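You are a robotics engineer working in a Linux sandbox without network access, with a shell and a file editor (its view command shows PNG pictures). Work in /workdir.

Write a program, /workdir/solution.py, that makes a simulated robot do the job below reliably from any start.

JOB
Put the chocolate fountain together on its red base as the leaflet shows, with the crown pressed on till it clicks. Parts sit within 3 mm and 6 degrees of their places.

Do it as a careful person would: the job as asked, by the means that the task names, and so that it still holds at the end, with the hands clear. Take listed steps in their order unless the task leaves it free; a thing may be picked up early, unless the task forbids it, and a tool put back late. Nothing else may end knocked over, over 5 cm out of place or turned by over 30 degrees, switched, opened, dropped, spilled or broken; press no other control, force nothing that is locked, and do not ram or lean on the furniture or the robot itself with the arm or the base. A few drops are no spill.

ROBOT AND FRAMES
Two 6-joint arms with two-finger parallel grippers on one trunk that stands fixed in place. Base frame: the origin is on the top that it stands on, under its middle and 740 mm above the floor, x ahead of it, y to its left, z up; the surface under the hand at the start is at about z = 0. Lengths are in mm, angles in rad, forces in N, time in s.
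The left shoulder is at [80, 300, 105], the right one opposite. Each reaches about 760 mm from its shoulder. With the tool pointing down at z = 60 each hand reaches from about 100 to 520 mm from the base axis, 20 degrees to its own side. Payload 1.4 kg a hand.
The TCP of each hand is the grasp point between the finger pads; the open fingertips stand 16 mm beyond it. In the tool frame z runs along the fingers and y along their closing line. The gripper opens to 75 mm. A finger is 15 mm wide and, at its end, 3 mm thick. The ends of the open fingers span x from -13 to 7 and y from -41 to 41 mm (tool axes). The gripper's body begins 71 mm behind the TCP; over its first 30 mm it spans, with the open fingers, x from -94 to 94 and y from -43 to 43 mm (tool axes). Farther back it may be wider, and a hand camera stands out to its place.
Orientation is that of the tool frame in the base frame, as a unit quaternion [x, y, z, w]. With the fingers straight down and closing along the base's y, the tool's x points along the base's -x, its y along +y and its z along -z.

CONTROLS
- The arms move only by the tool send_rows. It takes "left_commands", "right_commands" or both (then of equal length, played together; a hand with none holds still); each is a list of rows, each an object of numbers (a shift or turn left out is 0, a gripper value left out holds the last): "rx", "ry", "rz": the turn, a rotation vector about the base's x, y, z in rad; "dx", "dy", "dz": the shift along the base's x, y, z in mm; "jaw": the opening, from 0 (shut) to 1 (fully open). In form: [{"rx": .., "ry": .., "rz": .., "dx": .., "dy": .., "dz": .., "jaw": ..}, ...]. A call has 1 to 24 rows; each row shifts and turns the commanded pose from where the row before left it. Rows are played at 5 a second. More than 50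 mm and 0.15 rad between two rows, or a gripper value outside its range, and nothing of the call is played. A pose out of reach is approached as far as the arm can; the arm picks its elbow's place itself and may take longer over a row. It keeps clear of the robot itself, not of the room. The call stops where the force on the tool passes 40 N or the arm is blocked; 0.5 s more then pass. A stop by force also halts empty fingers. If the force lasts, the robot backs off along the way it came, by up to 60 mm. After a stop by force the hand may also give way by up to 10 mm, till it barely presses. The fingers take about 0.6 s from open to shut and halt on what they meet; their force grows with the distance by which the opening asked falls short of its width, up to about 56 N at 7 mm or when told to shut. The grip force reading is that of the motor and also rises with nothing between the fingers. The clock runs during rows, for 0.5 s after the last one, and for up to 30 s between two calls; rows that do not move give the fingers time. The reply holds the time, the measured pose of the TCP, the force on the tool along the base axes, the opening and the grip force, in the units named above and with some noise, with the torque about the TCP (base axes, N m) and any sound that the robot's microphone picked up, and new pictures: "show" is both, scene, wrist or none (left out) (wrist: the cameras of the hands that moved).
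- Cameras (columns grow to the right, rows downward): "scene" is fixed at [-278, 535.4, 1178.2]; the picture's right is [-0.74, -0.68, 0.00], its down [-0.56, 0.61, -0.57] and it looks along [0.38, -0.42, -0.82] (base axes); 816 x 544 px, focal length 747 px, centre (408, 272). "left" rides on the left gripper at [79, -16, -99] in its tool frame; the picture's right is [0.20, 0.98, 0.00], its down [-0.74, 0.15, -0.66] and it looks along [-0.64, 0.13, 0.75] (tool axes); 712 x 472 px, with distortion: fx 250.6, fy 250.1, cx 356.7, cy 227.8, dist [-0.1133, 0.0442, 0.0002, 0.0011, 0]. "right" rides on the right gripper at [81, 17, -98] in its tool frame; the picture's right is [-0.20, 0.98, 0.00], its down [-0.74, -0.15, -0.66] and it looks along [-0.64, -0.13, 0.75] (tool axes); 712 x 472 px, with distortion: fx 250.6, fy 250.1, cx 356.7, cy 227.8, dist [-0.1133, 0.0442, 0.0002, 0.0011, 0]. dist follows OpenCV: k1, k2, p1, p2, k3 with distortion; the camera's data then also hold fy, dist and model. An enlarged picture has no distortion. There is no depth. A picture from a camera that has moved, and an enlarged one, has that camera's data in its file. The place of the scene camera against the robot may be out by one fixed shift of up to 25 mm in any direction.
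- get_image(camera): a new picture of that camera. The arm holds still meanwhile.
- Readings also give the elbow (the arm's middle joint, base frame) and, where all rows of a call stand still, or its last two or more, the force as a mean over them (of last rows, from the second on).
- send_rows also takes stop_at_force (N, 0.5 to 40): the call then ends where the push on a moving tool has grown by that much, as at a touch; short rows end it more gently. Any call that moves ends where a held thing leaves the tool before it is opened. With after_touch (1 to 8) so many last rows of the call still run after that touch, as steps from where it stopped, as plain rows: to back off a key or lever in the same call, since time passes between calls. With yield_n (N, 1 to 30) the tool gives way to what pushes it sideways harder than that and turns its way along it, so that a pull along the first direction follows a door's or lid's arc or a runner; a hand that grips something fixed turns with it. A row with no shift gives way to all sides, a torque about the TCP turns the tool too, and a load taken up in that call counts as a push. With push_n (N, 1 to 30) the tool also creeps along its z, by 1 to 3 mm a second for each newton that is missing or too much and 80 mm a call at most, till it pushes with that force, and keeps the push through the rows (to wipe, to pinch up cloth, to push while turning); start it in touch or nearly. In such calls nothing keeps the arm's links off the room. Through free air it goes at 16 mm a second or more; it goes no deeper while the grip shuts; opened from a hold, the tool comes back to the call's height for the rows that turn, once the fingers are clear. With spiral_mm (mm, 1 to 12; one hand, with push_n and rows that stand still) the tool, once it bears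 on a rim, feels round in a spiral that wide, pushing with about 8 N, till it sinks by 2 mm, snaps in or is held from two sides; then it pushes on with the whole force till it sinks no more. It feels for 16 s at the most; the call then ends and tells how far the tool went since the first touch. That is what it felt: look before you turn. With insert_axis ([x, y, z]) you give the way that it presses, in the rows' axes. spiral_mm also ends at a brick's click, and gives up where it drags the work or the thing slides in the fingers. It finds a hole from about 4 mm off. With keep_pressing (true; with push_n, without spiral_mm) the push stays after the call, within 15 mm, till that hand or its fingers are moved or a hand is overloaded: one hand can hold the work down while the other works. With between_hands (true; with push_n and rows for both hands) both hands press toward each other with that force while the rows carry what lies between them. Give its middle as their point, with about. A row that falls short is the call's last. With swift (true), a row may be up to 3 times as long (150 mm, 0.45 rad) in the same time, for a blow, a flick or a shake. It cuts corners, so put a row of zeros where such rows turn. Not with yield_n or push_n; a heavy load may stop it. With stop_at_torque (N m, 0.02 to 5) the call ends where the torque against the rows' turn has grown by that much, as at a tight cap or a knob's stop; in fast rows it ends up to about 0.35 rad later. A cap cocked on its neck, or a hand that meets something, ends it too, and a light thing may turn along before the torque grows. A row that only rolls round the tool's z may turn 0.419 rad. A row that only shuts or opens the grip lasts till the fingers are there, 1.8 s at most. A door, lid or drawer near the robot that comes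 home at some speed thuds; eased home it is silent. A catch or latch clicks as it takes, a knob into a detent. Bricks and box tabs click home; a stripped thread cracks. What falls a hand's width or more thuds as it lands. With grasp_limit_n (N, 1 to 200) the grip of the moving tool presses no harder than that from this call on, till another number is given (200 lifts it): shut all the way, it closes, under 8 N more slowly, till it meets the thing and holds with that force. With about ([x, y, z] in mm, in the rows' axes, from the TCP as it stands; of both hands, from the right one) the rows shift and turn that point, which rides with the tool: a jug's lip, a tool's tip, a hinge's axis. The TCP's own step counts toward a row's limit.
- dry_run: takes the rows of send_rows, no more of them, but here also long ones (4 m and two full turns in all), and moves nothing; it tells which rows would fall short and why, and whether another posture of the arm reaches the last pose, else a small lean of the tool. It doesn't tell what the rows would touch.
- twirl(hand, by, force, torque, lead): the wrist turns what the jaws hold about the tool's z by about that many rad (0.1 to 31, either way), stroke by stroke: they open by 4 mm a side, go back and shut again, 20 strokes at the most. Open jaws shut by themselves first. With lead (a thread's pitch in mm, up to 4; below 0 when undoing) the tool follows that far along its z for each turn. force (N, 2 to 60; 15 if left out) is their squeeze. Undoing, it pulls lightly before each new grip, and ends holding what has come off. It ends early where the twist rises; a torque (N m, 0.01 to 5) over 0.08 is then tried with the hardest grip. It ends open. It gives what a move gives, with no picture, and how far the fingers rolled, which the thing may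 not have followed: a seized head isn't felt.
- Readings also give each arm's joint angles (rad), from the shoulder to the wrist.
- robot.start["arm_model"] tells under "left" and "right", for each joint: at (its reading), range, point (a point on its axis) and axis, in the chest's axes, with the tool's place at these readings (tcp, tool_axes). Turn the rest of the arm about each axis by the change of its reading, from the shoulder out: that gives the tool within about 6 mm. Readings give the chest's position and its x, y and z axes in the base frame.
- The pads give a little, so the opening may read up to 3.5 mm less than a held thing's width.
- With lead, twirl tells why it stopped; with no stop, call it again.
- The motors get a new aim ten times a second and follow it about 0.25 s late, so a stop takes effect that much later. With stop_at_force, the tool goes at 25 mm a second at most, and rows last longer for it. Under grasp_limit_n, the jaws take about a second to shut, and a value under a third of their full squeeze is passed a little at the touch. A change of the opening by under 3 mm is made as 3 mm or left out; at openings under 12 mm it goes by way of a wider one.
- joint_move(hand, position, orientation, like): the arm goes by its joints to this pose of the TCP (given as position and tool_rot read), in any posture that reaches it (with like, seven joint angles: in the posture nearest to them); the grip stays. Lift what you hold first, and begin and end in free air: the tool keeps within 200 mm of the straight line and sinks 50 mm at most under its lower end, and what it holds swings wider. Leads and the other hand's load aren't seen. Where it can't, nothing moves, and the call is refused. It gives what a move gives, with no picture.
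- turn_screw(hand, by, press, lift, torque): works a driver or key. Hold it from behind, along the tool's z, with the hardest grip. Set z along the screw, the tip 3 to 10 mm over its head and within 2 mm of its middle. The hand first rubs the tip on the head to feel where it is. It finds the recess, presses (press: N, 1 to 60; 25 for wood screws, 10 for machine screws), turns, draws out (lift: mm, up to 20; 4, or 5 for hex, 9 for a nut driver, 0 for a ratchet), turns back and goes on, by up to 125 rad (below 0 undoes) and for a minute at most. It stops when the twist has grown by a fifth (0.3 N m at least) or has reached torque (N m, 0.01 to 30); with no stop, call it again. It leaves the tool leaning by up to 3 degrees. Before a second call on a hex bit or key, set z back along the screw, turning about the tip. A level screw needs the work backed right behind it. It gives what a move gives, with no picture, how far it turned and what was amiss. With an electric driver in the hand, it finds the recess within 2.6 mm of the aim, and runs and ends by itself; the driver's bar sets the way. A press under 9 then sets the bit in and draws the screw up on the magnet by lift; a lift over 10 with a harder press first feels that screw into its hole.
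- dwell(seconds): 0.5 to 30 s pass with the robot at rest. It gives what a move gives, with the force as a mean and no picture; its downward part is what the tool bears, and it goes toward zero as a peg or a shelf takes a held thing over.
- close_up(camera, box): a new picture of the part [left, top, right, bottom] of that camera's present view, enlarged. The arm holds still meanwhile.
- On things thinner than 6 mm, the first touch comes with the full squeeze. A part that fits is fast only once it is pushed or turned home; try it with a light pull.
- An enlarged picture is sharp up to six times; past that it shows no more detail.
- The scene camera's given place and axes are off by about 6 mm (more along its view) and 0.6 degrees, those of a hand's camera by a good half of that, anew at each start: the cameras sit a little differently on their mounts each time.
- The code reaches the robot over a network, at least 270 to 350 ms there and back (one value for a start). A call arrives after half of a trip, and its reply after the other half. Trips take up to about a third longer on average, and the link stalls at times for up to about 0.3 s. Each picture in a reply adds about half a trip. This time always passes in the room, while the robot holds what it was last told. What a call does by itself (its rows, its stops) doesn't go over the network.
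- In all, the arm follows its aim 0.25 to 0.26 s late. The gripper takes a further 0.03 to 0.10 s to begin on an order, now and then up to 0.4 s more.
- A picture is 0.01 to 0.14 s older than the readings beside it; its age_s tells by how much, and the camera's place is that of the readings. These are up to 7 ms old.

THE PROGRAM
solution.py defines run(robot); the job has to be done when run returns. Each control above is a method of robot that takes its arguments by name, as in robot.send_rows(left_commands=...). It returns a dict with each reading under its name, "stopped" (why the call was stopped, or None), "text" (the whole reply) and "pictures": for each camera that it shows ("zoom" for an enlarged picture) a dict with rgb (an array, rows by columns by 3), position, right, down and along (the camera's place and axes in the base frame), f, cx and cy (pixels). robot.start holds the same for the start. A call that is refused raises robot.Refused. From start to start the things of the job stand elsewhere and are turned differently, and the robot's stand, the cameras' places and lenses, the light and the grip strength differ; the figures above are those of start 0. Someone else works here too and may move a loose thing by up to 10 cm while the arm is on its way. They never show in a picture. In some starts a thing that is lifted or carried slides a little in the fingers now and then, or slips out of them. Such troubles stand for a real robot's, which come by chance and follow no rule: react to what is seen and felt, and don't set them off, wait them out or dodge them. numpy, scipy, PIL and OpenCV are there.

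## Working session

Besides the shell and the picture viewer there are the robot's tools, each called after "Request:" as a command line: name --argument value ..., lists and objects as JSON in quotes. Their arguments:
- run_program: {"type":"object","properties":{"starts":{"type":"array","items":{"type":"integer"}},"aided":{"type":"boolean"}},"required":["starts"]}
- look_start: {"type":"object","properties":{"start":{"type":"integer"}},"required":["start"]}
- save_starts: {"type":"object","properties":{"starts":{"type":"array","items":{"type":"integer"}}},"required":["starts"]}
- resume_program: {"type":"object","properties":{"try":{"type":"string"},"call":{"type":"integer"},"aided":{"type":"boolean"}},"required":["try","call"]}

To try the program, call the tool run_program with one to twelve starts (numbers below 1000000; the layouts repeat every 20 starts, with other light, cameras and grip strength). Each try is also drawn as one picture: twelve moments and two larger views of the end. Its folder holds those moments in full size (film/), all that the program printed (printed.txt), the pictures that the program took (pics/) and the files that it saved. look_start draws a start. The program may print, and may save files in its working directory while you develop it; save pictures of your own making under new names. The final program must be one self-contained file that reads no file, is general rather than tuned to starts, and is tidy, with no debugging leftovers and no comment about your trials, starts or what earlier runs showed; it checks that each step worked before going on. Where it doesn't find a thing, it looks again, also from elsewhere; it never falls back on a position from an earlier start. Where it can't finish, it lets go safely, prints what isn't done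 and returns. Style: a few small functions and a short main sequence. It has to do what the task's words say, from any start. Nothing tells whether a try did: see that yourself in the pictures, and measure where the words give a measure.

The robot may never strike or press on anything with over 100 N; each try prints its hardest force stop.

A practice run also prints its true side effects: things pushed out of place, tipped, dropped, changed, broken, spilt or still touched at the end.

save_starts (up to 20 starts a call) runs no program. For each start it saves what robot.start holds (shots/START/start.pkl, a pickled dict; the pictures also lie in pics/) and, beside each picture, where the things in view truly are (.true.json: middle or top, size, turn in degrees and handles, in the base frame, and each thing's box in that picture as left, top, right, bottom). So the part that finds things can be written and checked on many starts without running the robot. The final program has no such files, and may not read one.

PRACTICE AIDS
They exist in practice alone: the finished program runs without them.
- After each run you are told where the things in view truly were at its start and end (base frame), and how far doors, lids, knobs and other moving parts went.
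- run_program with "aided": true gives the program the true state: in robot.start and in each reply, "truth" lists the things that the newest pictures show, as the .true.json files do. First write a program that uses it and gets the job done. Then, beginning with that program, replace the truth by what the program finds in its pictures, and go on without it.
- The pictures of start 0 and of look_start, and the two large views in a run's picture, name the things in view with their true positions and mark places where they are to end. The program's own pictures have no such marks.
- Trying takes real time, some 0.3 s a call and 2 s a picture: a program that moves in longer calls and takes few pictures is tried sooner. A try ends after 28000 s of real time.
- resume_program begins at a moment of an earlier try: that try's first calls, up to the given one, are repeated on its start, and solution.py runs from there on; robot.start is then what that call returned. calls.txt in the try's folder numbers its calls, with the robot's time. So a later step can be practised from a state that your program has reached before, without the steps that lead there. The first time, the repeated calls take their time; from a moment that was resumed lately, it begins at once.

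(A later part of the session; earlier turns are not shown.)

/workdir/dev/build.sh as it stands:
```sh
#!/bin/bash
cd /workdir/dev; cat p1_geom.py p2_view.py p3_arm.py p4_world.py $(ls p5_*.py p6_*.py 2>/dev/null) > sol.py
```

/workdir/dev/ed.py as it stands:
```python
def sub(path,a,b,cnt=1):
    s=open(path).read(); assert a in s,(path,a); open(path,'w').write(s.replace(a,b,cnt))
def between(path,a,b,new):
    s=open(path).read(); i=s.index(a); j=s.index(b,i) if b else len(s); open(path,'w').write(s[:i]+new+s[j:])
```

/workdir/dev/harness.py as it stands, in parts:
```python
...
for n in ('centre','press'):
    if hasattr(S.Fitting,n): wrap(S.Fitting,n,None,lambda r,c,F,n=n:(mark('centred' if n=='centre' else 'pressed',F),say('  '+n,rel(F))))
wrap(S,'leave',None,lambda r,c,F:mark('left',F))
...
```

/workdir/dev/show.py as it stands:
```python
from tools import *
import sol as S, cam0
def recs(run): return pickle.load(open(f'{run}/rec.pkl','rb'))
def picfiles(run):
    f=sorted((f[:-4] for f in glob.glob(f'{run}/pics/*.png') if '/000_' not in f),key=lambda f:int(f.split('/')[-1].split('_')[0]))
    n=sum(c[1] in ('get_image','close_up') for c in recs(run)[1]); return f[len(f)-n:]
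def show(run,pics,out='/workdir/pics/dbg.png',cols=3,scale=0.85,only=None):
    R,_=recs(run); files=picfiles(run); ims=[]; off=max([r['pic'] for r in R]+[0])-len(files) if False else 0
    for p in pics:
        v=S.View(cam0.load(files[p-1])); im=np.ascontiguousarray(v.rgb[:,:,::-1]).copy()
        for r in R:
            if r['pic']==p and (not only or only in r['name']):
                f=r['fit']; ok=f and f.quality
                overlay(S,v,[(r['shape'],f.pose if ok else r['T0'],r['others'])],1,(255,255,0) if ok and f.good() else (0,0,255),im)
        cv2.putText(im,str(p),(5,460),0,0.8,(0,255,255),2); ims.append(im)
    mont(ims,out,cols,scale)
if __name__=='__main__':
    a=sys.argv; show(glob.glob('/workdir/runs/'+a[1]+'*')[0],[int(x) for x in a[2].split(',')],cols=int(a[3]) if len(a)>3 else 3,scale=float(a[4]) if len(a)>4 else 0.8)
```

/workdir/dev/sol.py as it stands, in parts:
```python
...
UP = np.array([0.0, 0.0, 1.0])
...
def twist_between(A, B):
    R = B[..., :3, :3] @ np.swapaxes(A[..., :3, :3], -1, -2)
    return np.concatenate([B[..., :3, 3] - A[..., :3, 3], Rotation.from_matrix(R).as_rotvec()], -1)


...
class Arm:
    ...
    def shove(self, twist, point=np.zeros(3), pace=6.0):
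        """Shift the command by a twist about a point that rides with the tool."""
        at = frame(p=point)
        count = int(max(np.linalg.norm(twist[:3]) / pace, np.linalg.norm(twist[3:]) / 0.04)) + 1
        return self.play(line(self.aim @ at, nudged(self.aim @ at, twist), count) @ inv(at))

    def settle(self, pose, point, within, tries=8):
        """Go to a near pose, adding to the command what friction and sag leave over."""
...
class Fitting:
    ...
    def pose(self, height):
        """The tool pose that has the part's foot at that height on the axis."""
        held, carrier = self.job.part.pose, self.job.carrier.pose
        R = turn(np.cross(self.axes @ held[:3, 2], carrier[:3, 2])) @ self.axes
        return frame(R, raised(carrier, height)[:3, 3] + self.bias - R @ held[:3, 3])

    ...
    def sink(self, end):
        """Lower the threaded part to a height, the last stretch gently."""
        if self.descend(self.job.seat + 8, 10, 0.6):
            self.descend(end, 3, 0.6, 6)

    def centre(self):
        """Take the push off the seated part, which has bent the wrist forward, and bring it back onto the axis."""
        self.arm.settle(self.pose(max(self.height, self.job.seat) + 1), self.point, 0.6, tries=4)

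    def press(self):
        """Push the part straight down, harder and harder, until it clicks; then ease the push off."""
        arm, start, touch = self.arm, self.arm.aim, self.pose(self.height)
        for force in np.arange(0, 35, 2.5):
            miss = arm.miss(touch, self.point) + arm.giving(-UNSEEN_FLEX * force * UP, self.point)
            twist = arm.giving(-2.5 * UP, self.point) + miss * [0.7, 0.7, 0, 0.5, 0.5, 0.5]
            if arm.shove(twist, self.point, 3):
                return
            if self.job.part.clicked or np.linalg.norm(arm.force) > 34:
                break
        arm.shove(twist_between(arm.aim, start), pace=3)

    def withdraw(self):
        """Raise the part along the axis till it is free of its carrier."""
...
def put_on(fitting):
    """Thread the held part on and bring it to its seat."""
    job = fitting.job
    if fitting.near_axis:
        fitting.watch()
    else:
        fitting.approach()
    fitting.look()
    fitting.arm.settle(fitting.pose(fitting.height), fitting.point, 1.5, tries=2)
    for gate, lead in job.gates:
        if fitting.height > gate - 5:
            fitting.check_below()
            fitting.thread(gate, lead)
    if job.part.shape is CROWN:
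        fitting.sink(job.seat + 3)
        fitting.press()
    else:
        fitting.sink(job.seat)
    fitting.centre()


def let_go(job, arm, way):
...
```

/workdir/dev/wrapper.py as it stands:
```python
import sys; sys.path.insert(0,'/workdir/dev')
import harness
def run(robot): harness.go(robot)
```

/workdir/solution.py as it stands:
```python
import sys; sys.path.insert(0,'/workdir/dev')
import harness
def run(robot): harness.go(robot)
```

```bash
cd /workdir/dev; python3 t_press.py 030_start844 030_start840 030_start841 030_start853 | cut -c1-170; python3 t_mark.py 030
```

```text
030_start844
770 sunk     cmd [-0.1 -0.  -2.9] read [0. 0. 0.] F [ 3. -0.  3.] crown [  1.   0. 212.] tower [1. 0.] 
771          cmd [-7.3  0.5 -9. ] read [-0.6  1.3 -1.2] F [ 3. -0.  6.] crown [  1.  -1. 211.] tower [1. 0.] 
772          cmd [-7.8 -0.5 -9. ] read [-0.5  1.1 -2.2] F [-1. -0.  4.] crown [  1.  -1. 211.] tower [1. 0.] 
773          cmd [-8.9 -0.4 -9. ] read [-0.7  1.  -3.2] F [ 1.  0. 11.] crown [  1.   0. 211.] tower [1. 0.] 
774          cmd [-9.8 -0.3 -9.1] read [-1.7  2.5 -5. ] F [-1.  0. 15.] crown [  1.   0. 211.] tower [1. 0.] 
775          cmd [-10.1  -1.4  -9.1] read [-1.8  1.7 -8.5] F [-2.  1. 15.] crown [  1.   0. 210.] tower [1. 0.] snap
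776 pressed  cmd [43.9  2.1 45.2] read [-1.4 -1.1  0.4] F [-4.  0. -6.] crown [  0.   0. 212.] tower [0. 0.] 
777          cmd [ 0.6  1.3 -0. ] read [-2.5  0.1 -1.1] F [3. 1. 2.] crown [ -1.  -0. 210.] tower [-1. -0.] 
778          cmd [2.1 0.5 1.6] read [-1.5  1.2  0.6] F [-3. -0. -7.] crown [ -1.   1. 212.] tower [0. 0.] 
779 centred  cmd [ 0.9 -0.5  0. ] read [-0.8  0.4  0.5] F [-5. -1. -7.] crown [  0.   0. 212.] tower [0. 0.] 
780          cmd [0. 0. 0.] read [-2.7  0.1 -1.4] F [1. 1. 2.] crown [ -2.   1. 210.] tower [-2.  1.] 
781          cmd [-58.9  -2.3   6.8] read [-49.7  -3.4  14.1] F [1. 0. 1.] crown [ -2.   1. 210.] tower [-2.  1.] 
030_start840
763 sunk     cmd [ 0.  -0.  -2.3] read [0. 0. 0.] F [4. 1. 4.] crown [  1.  -1. 213.] tower [0. 0.] 
764          cmd [-6.1  0.6 -7.4] read [-0.2  2.  -2. ] F [-4. -1. -3.] crown [  0.   0. 211.] tower [0. 0.] 
765          cmd [-6.7 -0.8 -7.2] read [-0.7  1.9 -2.9] F [-2. -0.  2.] crown [  0.   0. 211.] tower [0. 0.] 
766          cmd [-7.3 -0.8 -7.3] read [-1.1  0.6 -3.4] F [ 2.  1. 11.] crown [  0.   0. 211.] tower [0. 0.] 
767          cmd [-7.9  0.1 -7.4] read [-1.8  2.3 -5.4] F [-1.  1. 15.] crown [  0.   0. 211.] tower [0. 0.] 
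768          cmd [-8.2 -1.1 -7.4] read [-1.9 -0.  -8.3] F [-2.  1. 17.] crown [  1.  -1. 210.] tower [0. 0.] snap
769 pressed  cmd [36.2  2.  36.6] read [-0.5  0.6 -0.5] F [-4. -0. -6.] crown [ -1.  -1. 212.] tower [0. 0.] 
770          cmd [ 0.4  0.3 -0. ] read [-1.8  0.7 -2. ] F [ 4. -1.  2.] crown [ -2.  -1. 210.] tower [-1. -0.] 
771          cmd [1.4 0.1 1.8] read [-1.2  0.6 -0.9] F [-2. -1. -6.] crown [ -1.  -1. 211.] tower [-1. -1.] 
772          cmd [1.  0.3 0. ] read [-0.7  0.1  0.1] F [-4. -1. -8.] crown [ -1.  -1. 213.] tower [ 1. -1.] 
773 centred  cmd [0.5 0.6 0. ] read [-0.3  1.3  0.3] F [-5. -0. -7.] crown [ -1.  -1. 213.] tower [ 1. -1.] 
774          cmd [0. 0. 0.] read [-1.6  1.6 -0.8] F [-1. -1.  0.] crown [ -1.  -1. 210.] tower [-1. -1.] 
775          cmd [-55.8   1.2   7.5] read [-48.4   2.3  11.7] F [3. 0. 3.] crown [ -1.  -1. 210.] tower [-1. -1.] 
030_start841
749 sunk     cmd [ 0.   0.  -2.3] read [0. 0. 0.] F [4. 0. 4.] crown [  0.   0. 212.] tower [0. 0.] 
750          cmd [-6.8 -0.2 -8.4] read [-0.4  0.4 -0.7] F [1. 0. 3.] crown [  0.   0. 211.] tower [0. 0.] 
751          cmd [-7.6 -0.5 -8.5] read [-0.5  1.2 -1.9] F [ 1. -1. 11.] crown [  0.   0. 211.] tower [0. 0.] 
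752          cmd [-8.5 -1.  -8.6] read [-0.2  0.8 -2.7] F [ 1. -0. 12.] crown [  1.  -1. 211.] tower [0. 0.] 
753          cmd [-9.6 -0.7 -8.5] read [-1.3  0.8 -4.8] F [-1.  0. 15.] crown [  1.  -1. 211.] tower [0. 0.] 
754          cmd [-9.7 -0.8 -8.5] read [-2.9  2.5 -8.4] F [-0. -1. 17.] crown [  0.   0. 210.] tower [0. 0.] snap
755 pressed  cmd [42.2  3.2 42.5] read [-0.6  1.6 -1.2] F [-3. -0. -7.] crown [ -1.   1. 210.] tower [-1.  1.] 
756          cmd [ 0.3 -1.3  0. ] read [-1.  -0.7 -1. ] F [-4.  1. -7.] crown [ -1.   1. 211.] tower [-1. -0.] 
757          cmd [0.6 0.4 0. ] read [-1.  -0.7 -0.7] F [-3.  0. -6.] crown [ -1.  -0. 211.] tower [-1. -0.] 
758          cmd [0.6 0.4 0. ] read [-1.1  1.1 -0.3] F [-1. -0. -2.] crown [ -1.  -0. 211.] tower [-1. -0.] 
759 centred  cmd [ 0.7 -0.9  0. ] read [-0.2 -0.7 -0.8] F [-4.  0. -7.] crown [  0.   0. 211.] tower [-1. -1.] 
760          cmd [0. 0. 0.] read [ 2.2 -1.3  0.4] F [3. 1. 3.] crown [ -1.  -0. 210.] tower [-1. -0.] 
761          cmd [-52.8   0.3  13.1] read [-46.2  -0.8  17.5] F [4. 0. 3.] crown [ -1.  -0. 210.] tower [-1. -0.] 
030_start853
753 sunk     cmd [ 0.  -0.  -1.7] read [0. 0. 0.] F [0. 0. 2.] crown [  1.   0. 214.] tower [ 1. -1.] 
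754          cmd [-6.  -0.5 -5.9] read [ 0.2 -0.4 -2.6] F [-1.  0.  3.] crown [  1.   0. 211.] tower [ 1. -1.] 
755          cmd [-7.  -0.2 -5.8] read [-0.1 -0.5 -3.2] F [1. 1. 9.] crown [  1.   0. 211.] tower [ 1. -1.] 
756          cmd [-7.8 -0.1 -5.9] read [-0.2 -1.4 -4.2] F [-0.  1. 12.] crown [  1.  -1. 211.] tower [ 1. -1.] 
757          cmd [-8.7  0.5 -5.9] read [-0.7 -2.1 -6.1] F [-0.  2. 11.] crown [  1.  -1. 211.] tower [ 1. -1.] 
758          cmd [-9.   1.  -5.8] read [-1.  -0.8 -8. ] F [ 0. -1. 13.] crown [  1.  -1. 211.] tower [ 1. -1.] 
759          cmd [-9.7  0.1 -5.9] read [ -3.7  -0.6 -10.9] F [ 2. -0. 19.] crown [ -1.  -0. 210.] tower [0. 0.] snap
760 pressed  cmd [48.1 -0.8 35.2] read [-1.4  0.8 -3.1] F [ 2. -0.  1.] crown [ -0.   1. 210.] tower [-0.  1.] 
761          cmd [ 1.9 -1.5 -0.1] read [-1.6 -0.7 -3.3] F [1. 1. 2.] crown [ -1.   1. 210.] tower [0. 0.] 
762          cmd [ 1.5 -0.   1. ] read [-0.8 -1.4 -3.2] F [ 0.  2. -1.] crown [  0.   0. 210.] tower [0. 0.] 
763          cmd [1.1 0.6 0. ] read [-0.1 -0.9 -3.2] F [-2.  1. -3.] crown [  0.  -1. 210.] tower [ 0. -1.] 
764 centred  cmd [0.6 0.2 0. ] read [ 0.  -0.8 -3.3] F [-2. -1. -2.] crown [  0.  -1. 210.] tower [ 0. -1.] 
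765          cmd [0. 0. 0.] read [ 5.1 -1.6 -0.3] F [-0. -0. -1.] crown [  0.   0. 210.] tower [0. 0.] 
766          cmd [-52.    1.3  11.2] read [-41.4   1.4  13.8] F [-0. -2.  1.] crown [  0.   0. 210.] tower [0. 0.] 
030_start840 basin 1.0 auger 1.0 tower 1.0 large 0.0 sleeve1 1.0 middle 1.0 sleeve 1.0 small 0.0 crown 1.0
030_start841 basin 1.0 auger 1.0 tower 1.4 large 0.0 sleeve1 1.4 middle 1.0 sleeve 2.3 small 1.4 crown 1.4
030_start842 basin 0.0 auger 0.0 tower 1.0 large 1.4 sleeve1 1.0 middle 1.0 sleeve 1.0 small 1.4 crown 1.0
030_start843 basin 0.9 auger 0.0 tower 0.0 large 1.4 sleeve1 0.9 middle 0.9 sleeve 0.9 small 0.9 crown 0.0
030_start844 basin 1.0 auger 0.0 tower 2.0 large 2.2 sleeve1 2.9 middle 2.0 sleeve 2.2 small 2.0 crown 2.0
030_start845 basin 0.0 auger 0.0 tower 0.9 large 0.9 sleeve1 0.9 middle 0.9 sleeve 0.0 small 0.0 crown 0.9
030_start846 basin 0.9 auger 0.0 tower 1.4 large 1.4 sleeve1 1.4 middle 1.4 sleeve 2.0 small 1.4 crown 1.4
030_start847 basin 1.0 auger 0.0 tower 0.0 large 1.0 sleeve1 1.0 middle 1.0 sleeve 0.0 small 1.0 crown 0.0
030_start853 basin 1.0 auger 0.0 tower 0.0 large 1.0 sleeve1 1.0 middle 1.0 sleeve 1.0 small 1.0 crown 0.0
030_start855 basin 0.0 auger 0.0 tower 1.0 large 1.4 sleeve1 1.0 middle 1.0 sleeve 1.4 small 1.4 crown 1.0
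030_start856 basin 0.9 auger 0.0 tower 0.9 large 0.0 sleeve1 1.4 middle 0.9 sleeve 0.9 small 0.9 crown 0.9
030_start859 basin 1.0 auger 0.0 tower 1.0 large 2.3 sleeve1 2.2 middle 1.0 sleeve 2.0 small 2.3 crown 1.0
basin         own    | threaded -0.3±0.5,+0.1±0.4 | near -0.3±0.5,+0.1±0.5 | sunk +0.1±0.5,+0.1±0.5 | centred +0.2±0.5,+0.1±0.5 | left +0.2±0.3,+0.0±0.4
auger         own    | threaded -0.5±0.4,+0.1±0.5 | near -0.5±0.4,+0.1±0.5 | sunk -0.1±0.4,-0.0±0.3 | centred -0.2±0.4,+0.0±0.4 | left +0.0±0.0,+0.0±0.0
tower         own    | threaded -0.5±0.5,-0.6±0.7 | near -0.5±0.5,-0.6±0.7 | sunk -0.6±0.6,-0.2±0.9 | centred -0.6±0.5,-0.0±0.7 | left -0.3±0.6,+0.1±0.8
large tier    own    | threaded -0.3±0.8,-0.1±0.9 | near -0.0±0.9,-0.5±0.9 | sunk +0.4±1.1,-0.3±1.2 | centred -0.0±1.2,-0.4±1.3 | left -0.1±0.7,-0.2±1.2
large tier    tower  | threaded -0.1±0.6,+0.2±0.8 | near -0.2±0.6,-0.1±0.9 | sunk +0.2±1.1,-0.2±0.8 | centred +0.2±1.3,-0.3±0.9 | left +0.1±0.7,-0.2±0.9
first sleeve  own    | sunk +0.1±0.8,-0.2±1.1 | centred +0.0±0.8,-0.3±0.9 | left +0.0±0.8,-0.3±0.9
first sleeve  tower  | threaded -0.2±0.6,-0.3±1.0 | near -0.2±0.6,-0.3±1.0 | sunk -0.0±0.6,-0.3±0.9 | centred -0.1±0.6,-0.4±0.9 | left -0.1±0.6,-0.4±0.9
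middle tier   own    | threaded -0.2±0.9,-0.1±1.5 | near -0.2±1.0,-0.2±1.3 | sunk +0.4±1.5,-0.1±1.1 | centred +0.2±1.0,-0.2±1.3 | left -0.1±0.9,-0.3±1.1
middle tier   tower  | threaded +0.0±0.7,-0.3±0.8 | near +0.1±0.7,-0.3±0.9 | sunk +0.2±1.0,-0.3±0.8 | centred -0.0±0.7,-0.2±0.9 | left +0.0±0.7,-0.4±0.7
second sleeve own    | threaded -0.1±0.9,-0.4±1.0 | near -0.6±0.8,-0.1±1.2 | sunk +0.8±1.1,+0.0±1.1 | centred -0.1±0.9,+0.1±1.0 | left -0.1±0.8,-0.1±1.0
second sleeve tower  | threaded -0.1±0.7,-0.3±0.7 | near +0.0±0.6,-0.4±0.9 | sunk +0.4±0.9,-0.1±0.7 | centred +0.1±0.7,-0.2±0.6 | left +0.1±0.6,-0.3±0.7
small tier    own    | threaded +0.5±0.9,+0.5±0.8 | near +0.6±0.8,+0.4±0.7 | sunk +1.2±1.2,+0.3±0.7 | centred +1.1±1.0,+0.3±0.5 | left +1.0±0.8,+0.3±0.5
small tier    tower  | threaded +0.7±0.7,+0.2±0.3 | near +0.7±0.7,+0.2±0.3 | sunk +0.8±0.9,+0.2±0.3 | centred +0.7±0.8,+0.3±0.4 | left +0.7±0.7,+0.2±0.3
crown         own    | threaded +0.5±0.7,+0.2±0.7 | near +0.5±0.7,+0.2±0.7 | sunk +0.5±0.7,+0.2±0.6 | pressed -1.1±1.2,+0.4±0.7 | centred +0.2±0.5,+0.2±0.8 | left -0.1±0.8,+0.2±0.6
crown         tower  | threaded +0.6±0.7,+0.2±0.4 | near +0.6±0.7,+0.2±0.4 | sunk +0.6±0.7,+0.1±0.4 | pressed -0.6±0.9,+0.5±0.5 | centred +0.2±0.4,-0.1±0.7 | left -0.1±0.8,+0.2±0.6
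```

```bash
cd /workdir/dev; mkdir -p old/v9; cp p*.py sol.py old/v9/; python3 - <<'E'
from ed import sub
sub('p6_job.py','''    def centre(self):
        """Take the push off the seated part, which has bent the wrist forward, and bring it back onto the axis."""
        self.arm.settle(self.pose(max(self.height, self.job.seat) + 1), self.point, 0.6, tries=4)
''','''    def centre(self, height):
        """Take the push off the seated part, which has bent the wrist forward, and bring it back onto the axis."""
        self.arm.settle(self.pose(height), self.point, 0.6, tries=4)
''')
sub('p6_job.py','''        arm.shove(twist_between(arm.aim, start), pace=3)

    def withdraw''','''        arm.shove(twist_between(arm.aim, start) - np.r_[4 * UP, 0, 0, 0], pace=3)

    def withdraw''')
sub('p6_job.py','''        fitting.press()
    else:
        fitting.sink(job.seat)
    fitting.centre()
''','''        fitting.press()
        fitting.centre(job.seat)
    else:
        fitting.sink(job.seat)
        fitting.centre(max(fitting.height, job.seat) + 1)
''')
E
sed -i 's/lambda r,c,F,n=n:(mark/lambda r,c,F,*a,n=n:(mark/' harness.py
bash build.sh; grep -n "centre\b\|centre(" sol.py | head -20; for s in 840 841 842 843 844 845 846 847 853 855 856 859; do grep -h "PRESS\|  centre" ../runs/030_start$s/log.txt | tail -2 | cut -c1-120; done
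```

```text
286:        self.centre = np.array([picture["cx"], picture["cy"]])
299:        return np.stack([a * gain + p2 * r2, b * gain + p1 * r2], -1) * self.focal + self.centre
957:def from_drum(P, centre, radius, top):
959:    out, up = np.linalg.norm(P[..., :2] - centre[:2], axis=-1) - radius, P[..., 2] - top
1428:    def centre(self, height):
1468:        fitting.centre(job.seat)
1471:        fitting.centre(max(fitting.height, job.seat) + 1)
[769]   PRESS None h 177.3 off [-0.8 -0.3] tilt [ 0.6 -0.1] lag [-1.3  1.5 -4.2] F [-3.8 -0.2 -5.7]
[773]   centre h 178.2 off [-0.4  0.4] tilt [ 0.2 -0. ] lag [-4.4  1.  -5.2] F [-4.9 -0.2 -7.3]
[755]   PRESS None h 175.8 off [-0.3  1.7] tilt [0.2 0.1] lag [-3.4  2.1 -2.6] F [-3.1 -0.2 -6.6]
[759]   centre h 176.1 off [-0.1 -0.7] tilt [0.4 0. ] lag [-5.1  1.1 -2.2] F [-4.5  0.5 -6.8]
[765]   PRESS None h 176.6 off [-1.3  1.3] tilt [0.4 0.3] lag [-4.8  2.7 -1.6] F [-0.3 -0.8 -4.6]
[768]   centre h 176.0 off [0.1 0.4] tilt [0.3 0.2] lag [-6.3  2.7 -3.5] F [-1.8 -0.5 -5.7]
[742]   PRESS None h 175.7 off [-1.9  1.7] tilt [0.5 0. ] lag [-2.6  0.3 -5.8] F [ 4.  -0.4  1.4]
[745]   centre h 177.2 off [-0.1 -0. ] tilt [0.6 0.1] lag [-4.   0.1 -4.3] F [-3.7  1.3 -7.6]
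[776]   PRESS None h 177.4 off [-1.2 -1.9] tilt [0.9 0.1] lag [-3.8 -2.5 -4. ] F [-4.3  0.1 -6.2]
[779]   centre h 177.6 off [-0.5 -0.2] tilt [ 0.4 -0.1] lag [-6.9 -2.4 -5.5] F [-5.3 -0.7 -7. ]
[814]   PRESS None h 176.2 off [-0.9  1.5] tilt [0.1 0.2] lag [-1.5  4.3 -3.4] F [ 1.5 -0.6 -2.6]
[818]   centre h 176.4 off [0.1 0.2] tilt [0.1 0. ] lag [-3.   2.8 -3.2] F [-0.1 -1.  -3.7]
[743]   PRESS None h 177.4 off [-3.4 -1. ] tilt [ 0.8 -0. ] lag [-4.9 -0.7 -4.6] F [-3.1  0.1 -6.9]
[747]   centre h 177.9 off [-0.5  0.6] tilt [ 0.2 -0. ] lag [-11.1  -0.6  -9.4] F [-3.4 -0.5 -6.5]
[806]   PRESS None h 176.2 off [-0.7 -0.2] tilt [0.3 0.3] lag [-4.   0.7 -5.9] F [-1.4 -0.1 -7.1]
[808]   centre h 175.8 off [ 0.3 -0.1] tilt [0.4 0.4] lag [-4.   0.5 -6.3] F [-1.9 -0.4 -6.4]
[760]   PRESS None h 175.7 off [-2.4  1.1] tilt [0.9 0.4] lag [-3.3  2.3 -4.6] F [ 1.6 -0.1  0.6]
[764]   centre h 175.4 off [-0.6 -0.1] tilt [0.3 0.1] lag [-7.   1.4 -5.7] F [-2.3 -0.7 -2.3]
[779]   PRESS None h 176.3 off [-2.6  0.6] tilt [0.6 0. ] lag [-15.8   8.2 -19.7] F [ 1.7 -0.1 -2.8]
[783]   centre h 176.4 off [ 0.4 -0.1] tilt [ 0.3 -0. ] lag [-18.5   6.3 -20.7] F [-2.1  0.  -6.4]
[737]   PRESS None h 175.5 off [-4.9 -1.5] tilt [1.3 0.1] lag [-6.1 -1.9 -5.8] F [ 1.3 -0.4 -1.5]
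[739]   centre h 175.4 off [-0.6  0. ] tilt [0.4 0. ] lag [-7.3 -1.8 -5.6] F [ 3.1 -0.   4.4]
[768]   PRESS None h 175.3 off [-2.1  0. ] tilt [0.8 0. ] lag [-3.2  0.3 -6.9] F [ 3.5 -0.8  3. ]
[770]   centre h 175.4 off [-0.4 -0. ] tilt [-0.1 -0. ] lag [-4.3  0.2 -6.6] F [3.4 0.  3.7]
```

```bash
cp /workdir/dev/wrapper.py /workdir/solution.py
```

```text
(no output)
```

Request:
run_program --starts '[900,901,902,903,904,908,909,910,911,912,914,917]' --aided true

```text
start 900: the program ran to its end; ended at 1130 s after 766 calls; force stops 0; side effects: none; picture: runs/031_start900/film.png
truly, at the start (base frame, mm): red fountain base middle [290.0, -50.0, 54.0], turned -90.0 degrees; steel fountain basin middle [303.0, 179.0, 24.0], turned 179.0 degrees; white spiral auger middle [375.0, -290.0, 88.0], turned 180.0 degrees; cream fountain tower middle [375.0, -213.0, 100.0], turned -180.0 degrees; large steel tier middle [260.0, -403.0, 22.0], turned -180.0 degrees; red spacer sleeve middle [375.0, -365.0, 20.0], turned -180.0 degrees; middle steel tier middle [258.0, -250.0, 22.0], turned -180.0 degrees; red spacer sleeve middle [375.0, -438.0, 20.0], turned 180.0 degrees; small steel tier middle [360.0, 338.0, 22.0], turned 179.0 degrees; cream fountain crown middle [245.0, 340.0, 20.0], turned 179.0 degrees; brown tower tray middle [300.0, -325.0, 12.0], turned -180.0 degrees; brown basin tray middle [304.0, 239.0, 7.0], turned 179.0 degrees; fountain leaflet middle [565.0, 46.0, 133.0], turned -88.0 degrees
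truly, at the end (base frame, mm): red fountain base middle [290.0, -50.0, 54.0], turned -90.0 degrees; steel fountain basin middle [290.0, -51.0, 89.0], turned 150.0 degrees; cream fountain tower middle [291.0, -51.0, 169.0], turned -178.0 degrees; large steel tier middle [291.0, -51.0, 138.0], turned -166.0 degrees; middle steel tier middle [291.0, -52.0, 184.0], turned -107.0 degrees; small steel tier middle [291.0, -51.0, 230.0], turned 86.0 degrees; cream fountain crown middle [291.0, -51.0, 264.0], turned 72.0 degrees; brown tower tray middle [300.0, -325.0, 12.0], turned -180.0 degrees; brown basin tray middle [304.0, 239.0, 7.0], turned 179.0 degrees
[766] The fountain is put together.
real 1514 cpu 89 pics 155

start 901: the program ran to its end; ended at 1214 s after 809 calls; force stops 0; side effects: none; picture: runs/031_start901/film.png
truly, at the start (base frame, mm): red fountain base middle [290.0, -50.0, 54.0], turned -90.0 degrees; steel fountain basin middle [308.0, 178.0, 24.0], turned 178.0 degrees; white spiral auger middle [375.0, -290.0, 88.0], turned 180.0 degrees; cream fountain tower middle [375.0, -213.0, 100.0], turned -180.0 degrees; large steel tier middle [260.0, -403.0, 22.0], turned -180.0 degrees; red spacer sleeve middle [375.0, -365.0, 20.0], turned -180.0 degrees; middle steel tier middle [258.0, -250.0, 22.0], turned -180.0 degrees; red spacer sleeve middle [375.0, -438.0, 20.0], turned 180.0 degrees; small steel tier middle [368.0, 336.0, 22.0], turned 178.0 degrees; cream fountain crown middle [253.0, 339.0, 20.0], turned 178.0 degrees; brown tower tray middle [300.0, -325.0, 12.0], turned -180.0 degrees; brown basin tray middle [310.0, 238.0, 7.0], turned 178.0 degrees; fountain leaflet middle [565.0, -101.0, 133.0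], turned -94.0 degrees
truly, at the end (base frame, mm): red fountain base middle [290.0, -50.0, 54.0], turned -90.0 degrees; steel fountain basin middle [289.0, -51.0, 89.0], turned 145.0 degrees; cream fountain tower middle [289.0, -51.0, 169.0], turned -109.0 degrees; large steel tier middle [290.0, -51.0, 138.0], turned -88.0 degrees; middle steel tier middle [290.0, -52.0, 184.0], turned -107.0 degrees; small steel tier middle [289.0, -51.0, 230.0], turned 84.0 degrees; cream fountain crown middle [289.0, -51.0, 264.0], turned 72.0 degrees; brown tower tray middle [300.0, -325.0, 12.0], turned 180.0 degrees; brown basin tray middle [310.0, 238.0, 7.0], turned 178.0 degrees
[193] the tower is not where it was
[809] The fountain is put together.
real 1611 cpu 101 pics 171

start 902: the program ran to its end; ended at 1215 s after 796 calls; force stops 0; side effects: none; picture: runs/031_start902/film.png
truly, at the start (base frame, mm): red fountain base middle [290.0, 200.0, 54.0], turned -90.0 degrees; steel fountain basin middle [332.0, 430.0, 24.0], turned -173.0 degrees; white spiral auger middle [375.0, -40.0, 88.0], turned 180.0 degrees; cream fountain tower middle [375.0, 37.0, 100.0], turned -180.0 degrees; large steel tier middle [260.0, -153.0, 22.0], turned -180.0 degrees; red spacer sleeve middle [375.0, -115.0, 20.0], turned -180.0 degrees; middle steel tier middle [258.0, 0.0, 22.0], turned -180.0 degrees; red spacer sleeve middle [375.0, -188.0, 20.0], turned 180.0 degrees; small steel tier middle [368.0, 596.0, 22.0], turned -173.0 degrees; cream fountain crown middle [253.0, 582.0, 20.0], turned -173.0 degrees; fountain leaflet middle [583.0, 175.0, 133.0], turned -90.0 degrees; brown basin tray middle [325.0, 490.0, 7.0], turned -173.0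 degrees; brown tower tray middle [300.0, -75.0, 12.0], turned -180.0 degrees; folded red t-shirt middle [496.0, -249.0, -195.0], turned -89.0 degrees; folded red t-shirt middle [492.0, -256.0, -215.0], turned -91.0 degrees; folded grey jeans middle [222.0, -252.0, -186.0], turned -89.0 degrees
truly, at the end (base frame, mm): red fountain base middle [290.0, 200.0, 54.0], turned -90.0 degrees; steel fountain basin middle [291.0, 200.0, 89.0], turned 171.0 degrees; cream fountain tower middle [291.0, 200.0, 169.0], turned 137.0 degrees; large steel tier middle [292.0, 200.0, 138.0], turned 174.0 degrees; middle steel tier middle [291.0, 200.0, 184.0], turned -147.0 degrees; small steel tier middle [291.0, 199.0, 230.0], turned 131.0 degrees; cream fountain crown middle [291.0, 200.0, 264.0], turned 109.0 degrees; brown basin tray middle [325.0, 490.0, 7.0], turned -173.0 degrees
[796] The fountain is put together.
real 1674 cpu 87 pics 161

start 903: the program ran to its end; ended at 1139 s after 769 calls; force stops 0; side effects: none; picture: runs/031_start903/film.png
truly, at the start (base frame, mm): red fountain base middle [290.0, -50.0, 54.0], turned -90.0 degrees; steel fountain basin middle [310.0, 210.0, 24.0], turned 179.0 degrees; white spiral auger middle [375.0, -290.0, 88.0], turned 180.0 degrees; cream fountain tower middle [375.0, -213.0, 100.0], turned -180.0 degrees; large steel tier middle [260.0, -403.0, 22.0], turned -180.0 degrees; red spacer sleeve middle [375.0, -365.0, 20.0], turned -180.0 degrees; middle steel tier middle [258.0, -250.0, 22.0], turned -180.0 degrees; red spacer sleeve middle [375.0, -438.0, 20.0], turned 180.0 degrees; small steel tier middle [369.0, 369.0, 22.0], turned 179.0 degrees; cream fountain crown middle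 [254.0, 371.0, 20.0], turned 179.0 degrees; brown basin tray middle [312.0, 270.0, 7.0], turned 179.0 degrees; brown tower tray middle [300.0, -325.0, 12.0], turned -180.0 degrees; fountain leaflet middle [586.0, -37.0, 133.0], turned -88.0 degrees
truly, at the end (base frame, mm): red fountain base middle [290.0, -50.0, 54.0], turned -90.0 degrees; steel fountain basin middle [290.0, -51.0, 89.0], turned 166.0 degrees; cream fountain tower middle [291.0, -51.0, 169.0], turned -177.0 degrees; large steel tier middle [291.0, -51.0, 138.0], turned -152.0 degrees; middle steel tier middle [291.0, -51.0, 184.0], turned -111.0 degrees; small steel tier middle [291.0, -51.0, 230.0], turned 88.0 degrees; cream fountain crown middle [291.0, -51.0, 264.0], turned 59.0 degrees; brown tower tray middle [300.0, -325.0, 12.0], turned 180.0 degrees; brown basin tray middle [312.0, 270.0, 7.0], turned 179.0 degrees
[769] The fountain is put together.
real 1570 cpu 98 pics 164

start 904: the program ran to its end; ended at 1119 s after 752 calls; force stops 0; side effects: none; picture: runs/031_start904/film.png
truly, at the start (base frame, mm): red fountain base middle [290.0, -50.0, 54.0], turned -90.0 degrees; steel fountain basin middle [329.0, 193.0, 24.0], turned -173.0 degrees; white spiral auger middle [375.0, -290.0, 88.0], turned 180.0 degrees; cream fountain tower middle [375.0, -213.0, 100.0], turned -180.0 degrees; large steel tier middle [260.0, -403.0, 22.0], turned -180.0 degrees; red spacer sleeve middle [375.0, -365.0, 20.0], turned -180.0 degrees; middle steel tier middle [258.0, -250.0, 22.0], turned -180.0 degrees; red spacer sleeve middle [375.0, -438.0, 20.0], turned 180.0 degrees; small steel tier middle [364.0, 359.0, 22.0], turned -173.0 degrees; cream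 fountain crown middle [249.0, 345.0, 20.0], turned -173.0 degrees; brown basin tray middle [322.0, 253.0, 7.0], turned -173.0 degrees; brown tower tray middle [300.0, -325.0, 12.0], turned -180.0 degrees; fountain leaflet middle [586.0, -42.0, 133.0], turned -93.0 degrees
truly, at the end (base frame, mm): red fountain base middle [290.0, -50.0, 54.0], turned -90.0 degrees; steel fountain basin middle [290.0, -51.0, 89.0], turned 153.0 degrees; cream fountain tower middle [290.0, -51.0, 169.0], turned -179.0 degrees; large steel tier middle [290.0, -51.0, 138.0], turned -160.0 degrees; middle steel tier middle [290.0, -50.0, 184.0], turned 172.0 degrees; small steel tier middle [290.0, -51.0, 230.0], turned 92.0 degrees; cream fountain crown middle [290.0, -51.0, 264.0], turned 91.0 degrees; brown tower tray middle [300.0, -325.0, 12.0], turned 180.0 degrees; brown basin tray middle [322.0, 253.0, 7.0], turned -173.0 degrees
[752] The fountain is put together.
real 1481 cpu 93 pics 159

start 908: the program ran to its end; ended at 1148 s after 754 calls; force stops 0; side effects: none; picture: runs/031_start908/film.png
truly, at the start (base frame, mm): red fountain base middle [290.0, 100.0, 54.0], turned -90.0 degrees; steel fountain basin middle [318.0, 333.0, 24.0], turned -176.0 degrees; white spiral auger middle [375.0, -140.0, 88.0], turned 180.0 degrees; cream fountain tower middle [375.0, -63.0, 100.0], turned -180.0 degrees; large steel tier middle [260.0, -253.0, 22.0], turned -180.0 degrees; red spacer sleeve middle [375.0, -215.0, 20.0], turned -180.0 degrees; middle steel tier middle [258.0, -100.0, 22.0], turned -180.0 degrees; red spacer sleeve middle [375.0, -288.0, 20.0], turned 180.0 degrees; small steel tier middle [362.0, 496.0, 22.0], turned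 -176.0 degrees; cream fountain crown middle [248.0, 489.0, 20.0], turned -176.0 degrees; brown basin tray middle [314.0, 393.0, 7.0], turned -176.0 degrees; brown tower tray middle [300.0, -175.0, 12.0], turned -180.0 degrees; fountain leaflet middle [563.0, 124.0, 133.0], turned -91.0 degrees; folded red t-shirt middle [496.0, -349.0, -195.0], turned -89.0 degrees; folded red t-shirt middle [492.0, -356.0, -215.0], turned -91.0 degrees; yellow t-shirt middle [345.0, 395.0, -223.0], its own corners (two of the hem, then the upper outer ends) [[140.0, 546.0, -223.0], [140.0, 244.0, -222.0], [446.0, 165.0, -222.0], [446.0, 625.0, -222.0]], the middle of its top edge [525.0, 395.0, -223.0], 100% lying open
truly, at the end (base frame, mm): red fountain base middle [290.0, 100.0, 54.0], turned -90.0 degrees; steel fountain basin middle [290.0, 100.0, 89.0], turned 126.0 degrees; cream fountain tower middle [291.0, 99.0, 169.0], turned -167.0 degrees; large steel tier middle [291.0, 99.0, 138.0], turned -174.0 degrees; red spacer sleeve middle [291.0, 100.0, 170.0], turned -142.0 degrees; middle steel tier middle [292.0, 100.0, 184.0], turned -166.0 degrees; red spacer sleeve middle [291.0, 99.0, 216.0], turned -123.0 degrees; small steel tier middle [291.0, 99.0, 230.0], turned 100.0 degrees; cream fountain crown middle [291.0, 99.0, 264.0], turned 98.0 degrees; brown basin tray middle [314.0, 393.0, 7.0], turned -176.0 degrees; brown tower tray middle [300.0, -175.0, 12.0], turned -180.0 degrees
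truly, parts that move: pizza box right side turns from 90 (shut) to 0 (open) degrees: 0 at the start, 0 to 0 on the way, 0 at the end; pizza box front wall turns from 90 (shut) to 0 (open) degrees: -0 at the start, -0 to -0 on the way, -0 at the end; pizza box wall top turns from 90 (shut) to 0 (open) degrees: -0 at the start, -0 to -0 on the way, -0 at the end
[754] The fountain is put together.
real 1591 cpu 90 pics 159

start 909: the program ran to its end; ended at 1097 s after 738 calls; force stops 0; side effects: none; picture: runs/031_start909/film.png
truly, at the start (base frame, mm): red fountain base middle [290.0, -50.0, 54.0], turned -90.0 degrees; steel fountain basin middle [304.0, 180.0, 24.0], turned 179.0 degrees; white spiral auger middle [375.0, -290.0, 88.0], turned 180.0 degrees; cream fountain tower middle [375.0, -213.0, 100.0], turned -180.0 degrees; large steel tier middle [260.0, -403.0, 22.0], turned -180.0 degrees; red spacer sleeve middle [375.0, -365.0, 20.0], turned -180.0 degrees; middle steel tier middle [258.0, -250.0, 22.0], turned -180.0 degrees; red spacer sleeve middle [375.0, -438.0, 20.0], turned 180.0 degrees; small steel tier middle [361.0, 339.0, 22.0], turned 179.0 degrees; cream fountain crown middle [246.0, 341.0, 20.0], turned 179.0 degrees; brown basin tray middle [304.0, 240.0, 7.0], turned 179.0 degrees; brown tower tray middle [300.0, -325.0, 12.0], turned -180.0 degrees; fountain leaflet middle [594.0, -19.0, 133.0], turned -90.0 degrees
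truly, at the end (base frame, mm): red fountain base middle [290.0, -50.0, 54.0], turned -90.0 degrees; steel fountain basin middle [290.0, -51.0, 89.0], turned 134.0 degrees; cream fountain tower middle [290.0, -51.0, 169.0], turned -178.0 degrees; large steel tier middle [291.0, -51.0, 138.0], turned -154.0 degrees; middle steel tier middle [291.0, -51.0, 184.0], turned 173.0 degrees; small steel tier middle [291.0, -52.0, 230.0], turned 83.0 degrees; cream fountain crown middle [290.0, -51.0, 264.0], turned 68.0 degrees; brown tower tray middle [300.0, -325.0, 12.0], turned 180.0 degrees; brown basin tray middle [304.0, 240.0, 7.0], turned 179.0 degrees
[738] The fountain is put together.
real 1504 cpu 93 pics 161

start 910: the program ran to its end; ended at 1166 s after 771 calls; force stops 0; side effects: none; picture: runs/031_start910/film.png
truly, at the start (base frame, mm): red fountain base middle [290.0, -50.0, 54.0], turned -90.0 degrees; steel fountain basin middle [312.0, 222.0, 24.0], turned 180.0 degrees; white spiral auger middle [375.0, -290.0, 88.0], turned 180.0 degrees; cream fountain tower middle [375.0, -213.0, 100.0], turned -180.0 degrees; large steel tier middle [260.0, -403.0, 22.0], turned -180.0 degrees; red spacer sleeve middle [375.0, -365.0, 20.0], turned -180.0 degrees; middle steel tier middle [258.0, -250.0, 22.0], turned -180.0 degrees; red spacer sleeve middle [375.0, -438.0, 20.0], turned 180.0 degrees; small steel tier middle [369.0, 381.0, 22.0], turned 180.0 degrees; cream fountain crown middle [254.0, 382.0, 20.0], turned 180.0 degrees; brown basin tray middle [313.0, 282.0, 7.0], turned 180.0 degrees; brown tower tray middle [300.0, -325.0, 12.0], turned -180.0 degrees; fountain leaflet middle [569.0, 17.0, 133.0],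 turned -86.0 degrees
truly, at the end (base frame, mm): red fountain base middle [290.0, -50.0, 54.0], turned -90.0 degrees; steel fountain basin middle [289.0, -50.0, 89.0], turned 119.0 degrees; cream fountain tower middle [288.0, -49.0, 169.0], turned -179.0 degrees; large steel tier middle [289.0, -49.0, 138.0], turned -156.0 degrees; middle steel tier middle [289.0, -50.0, 184.0], turned -108.0 degrees; small steel tier middle [289.0, -49.0, 230.0], turned 87.0 degrees; cream fountain crown middle [288.0, -49.0, 264.0], turned 59.0 degrees; brown tower tray middle [300.0, -325.0, 12.0], turned -180.0 degrees; brown basin tray middle [313.0, 282.0, 7.0], turned 180.0 degrees
[771] The fountain is put together.
real 1628 cpu 95 pics 161

start 911: the program ran to its end; ended at 1212 s after 812 calls; force stops 0; side effects: none; picture: runs/031_start911/film.png
truly, at the start (base frame, mm): red fountain base middle [290.0, -50.0, 54.0], turned -90.0 degrees; steel fountain basin middle [300.0, 165.0, 24.0], turned 180.0 degrees; white spiral auger middle [375.0, -290.0, 88.0], turned 180.0 degrees; cream fountain tower middle [375.0, -213.0, 100.0], turned -180.0 degrees; large steel tier middle [260.0, -403.0, 22.0], turned -180.0 degrees; red spacer sleeve middle [375.0, -365.0, 20.0], turned -180.0 degrees; middle steel tier middle [258.0, -250.0, 22.0], turned -180.0 degrees; red spacer sleeve middle [375.0, -438.0, 20.0], turned 180.0 degrees; small steel tier middle [355.0, 325.0, 22.0], turned -180.0 degrees; cream fountain crown middle [240.0, 325.0, 20.0], turned 180.0 degrees; brown tower tray middle [300.0, -325.0, 12.0], turned -180.0 degrees; brown basin tray middle [300.0, 225.0, 7.0], turned -180.0 degrees; fountain leaflet middle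 [583.0, -56.0, 133.0], turned -95.0 degrees
truly, at the end (base frame, mm): red fountain base middle [290.0, -50.0, 54.0], turned -90.0 degrees; steel fountain basin middle [290.0, -50.0, 89.0], turned 142.0 degrees; cream fountain tower middle [290.0, -50.0, 169.0], turned -178.0 degrees; large steel tier middle [291.0, -50.0, 138.0], turned -153.0 degrees; middle steel tier middle [291.0, -51.0, 184.0], turned -157.0 degrees; small steel tier middle [291.0, -50.0, 230.0], turned 85.0 degrees; cream fountain crown middle [290.0, -50.0, 264.0], turned 77.0 degrees; brown tower tray middle [300.0, -325.0, 12.0], turned 180.0 degrees; brown basin tray middle [300.0, 225.0, 7.0], turned 180.0 degrees
[477] the middle tier slipped out of the fingers
[812] The fountain is put together.
real 1654 cpu 100 pics 170

start 912: the program ran to its end; ended at 1159 s after 783 calls; force stops 0; side effects: none; picture: runs/031_start912/film.png
truly, at the start (base frame, mm): red fountain base middle [290.0, -50.0, 54.0], turned -90.0 degrees; steel fountain basin middle [312.0, 190.0, 24.0], turned -178.0 degrees; white spiral auger middle [375.0, -290.0, 88.0], turned 180.0 degrees; cream fountain tower middle [375.0, -213.0, 100.0], turned -180.0 degrees; large steel tier middle [260.0, -403.0, 22.0], turned -180.0 degrees; red spacer sleeve middle [375.0, -365.0, 20.0], turned -180.0 degrees; middle steel tier middle [258.0, -250.0, 22.0], turned -180.0 degrees; red spacer sleeve middle [375.0, -438.0, 20.0], turned 180.0 degrees; small steel tier middle [362.0, 351.0, 22.0], turned -178.0 degrees; cream fountain crown middle [247.0, 348.0, 20.0], turned -178.0 degrees; brown basin tray middle [310.0, 250.0, 7.0], turned -178.0 degrees; brown tower tray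 middle [300.0, -325.0, 12.0], turned -180.0 degrees; fountain leaflet middle [566.0, -90.0, 133.0], turned -95.0 degrees
truly, at the end (base frame, mm): red fountain base middle [290.0, -50.0, 54.0], turned -90.0 degrees; steel fountain basin middle [290.0, -51.0, 89.0], turned 159.0 degrees; cream fountain tower middle [290.0, -51.0, 169.0], turned -178.0 degrees; large steel tier middle [290.0, -52.0, 138.0], turned -155.0 degrees; middle steel tier middle [291.0, -51.0, 184.0], turned -107.0 degrees; small steel tier middle [291.0, -51.0, 230.0], turned 86.0 degrees; cream fountain crown middle [290.0, -51.0, 264.0], turned 72.0 degrees; brown tower tray middle [300.0, -325.0, 12.0], turned -180.0 degrees; brown basin tray middle [310.0, 250.0, 7.0], turned -178.0 degrees
[783] The fountain is put together.
real 1599 cpu 94 pics 163

start 914: the program ran to its end; ended at 1108 s after 765 calls; force stops 0; side effects: none; picture: runs/031_start914/film.png
truly, at the start (base frame, mm): red fountain base middle [290.0, -50.0, 54.0], turned -90.0 degrees; steel fountain basin middle [300.0, 165.0, 24.0], turned 180.0 degrees; white spiral auger middle [375.0, -290.0, 88.0], turned 180.0 degrees; cream fountain tower middle [375.0, -213.0, 100.0], turned -180.0 degrees; large steel tier middle [260.0, -403.0, 22.0], turned -180.0 degrees; red spacer sleeve middle [375.0, -365.0, 20.0], turned -180.0 degrees; middle steel tier middle [258.0, -250.0, 22.0], turned -180.0 degrees; red spacer sleeve middle [375.0, -438.0, 20.0], turned 180.0 degrees; small steel tier middle [355.0, 325.0, 22.0], turned -180.0 degrees; cream fountain crown middle [240.0, 325.0, 20.0], turned 180.0 degrees; brown tower tray middle [300.0, -325.0, 12.0], turned -180.0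 degrees; brown basin tray middle [300.0, 225.0, 7.0], turned -180.0 degrees; fountain leaflet middle [562.0, -58.0, 133.0], turned -90.0 degrees
truly, at the end (base frame, mm): red fountain base middle [290.0, -50.0, 54.0], turned -90.0 degrees; steel fountain basin middle [290.0, -51.0, 89.0], turned 153.0 degrees; cream fountain tower middle [291.0, -50.0, 169.0], turned -178.0 degrees; large steel tier middle [291.0, -50.0, 138.0], turned -154.0 degrees; middle steel tier middle [291.0, -50.0, 184.0], turned -107.0 degrees; small steel tier middle [291.0, -50.0, 230.0], turned 89.0 degrees; cream fountain crown middle [291.0, -50.0, 264.0], turned 77.0 degrees; brown tower tray middle [300.0, -325.0, 12.0], turned 180.0 degrees; brown basin tray middle [300.0, 225.0, 7.0], turned 180.0 degrees
[765] The fountain is put together.
real 1524 cpu 92 pics 161

start 917: the program ran to its end; ended at 1220 s after 798 calls; force stops 0; side effects: none; picture: runs/031_start917/film.png
truly, at the start (base frame, mm): red fountain base middle [290.0, 150.0, 54.0], turned -90.0 degrees; steel fountain basin middle [301.0, 428.0, 24.0], turned -180.0 degrees; white spiral auger middle [375.0, -90.0, 88.0], turned 180.0 degrees; cream fountain tower middle [375.0, -13.0, 100.0], turned -180.0 degrees; large steel tier middle [260.0, -203.0, 22.0], turned -180.0 degrees; red spacer sleeve middle [375.0, -165.0, 20.0], turned -180.0 degrees; middle steel tier middle [258.0, -50.0, 22.0], turned -180.0 degrees; red spacer sleeve middle [375.0, -238.0, 20.0], turned 180.0 degrees; small steel tier middle [355.0, 589.0, 22.0], turned -180.0 degrees; cream fountain crown middle [240.0, 588.0, 20.0], turned -180.0 degrees; fountain leaflet middle [579.0, 197.0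, 133.0], turned -83.0 degrees; brown tower tray middle [300.0, -125.0, 12.0], turned -180.0 degrees; brown basin tray middle [301.0, 488.0, 7.0], turned -180.0 degrees
truly, at the end (base frame, mm): red fountain base middle [290.0, 150.0, 54.0], turned -90.0 degrees; steel fountain basin middle [290.0, 150.0, 89.0], turned 140.0 degrees; white spiral auger middle [290.0, 150.0, 173.0], turned -152.0 degrees; cream fountain tower middle [290.0, 149.0, 169.0], turned 173.0 degrees; large steel tier middle [291.0, 149.0, 138.0], turned -145.0 degrees; middle steel tier middle [291.0, 149.0, 184.0], turned -163.0 degrees; small steel tier middle [291.0, 149.0, 230.0], turned 104.0 degrees; cream fountain crown middle [290.0, 149.0, 264.0], turned 91.0 degrees; brown basin tray middle [301.0, 488.0, 7.0], turned -180.0 degrees; brown tower tray middle [300.0, -125.0, 12.0], turned -180.0 degrees
[798] The fountain is put together.
real 1603 cpu 95 pics 168
```

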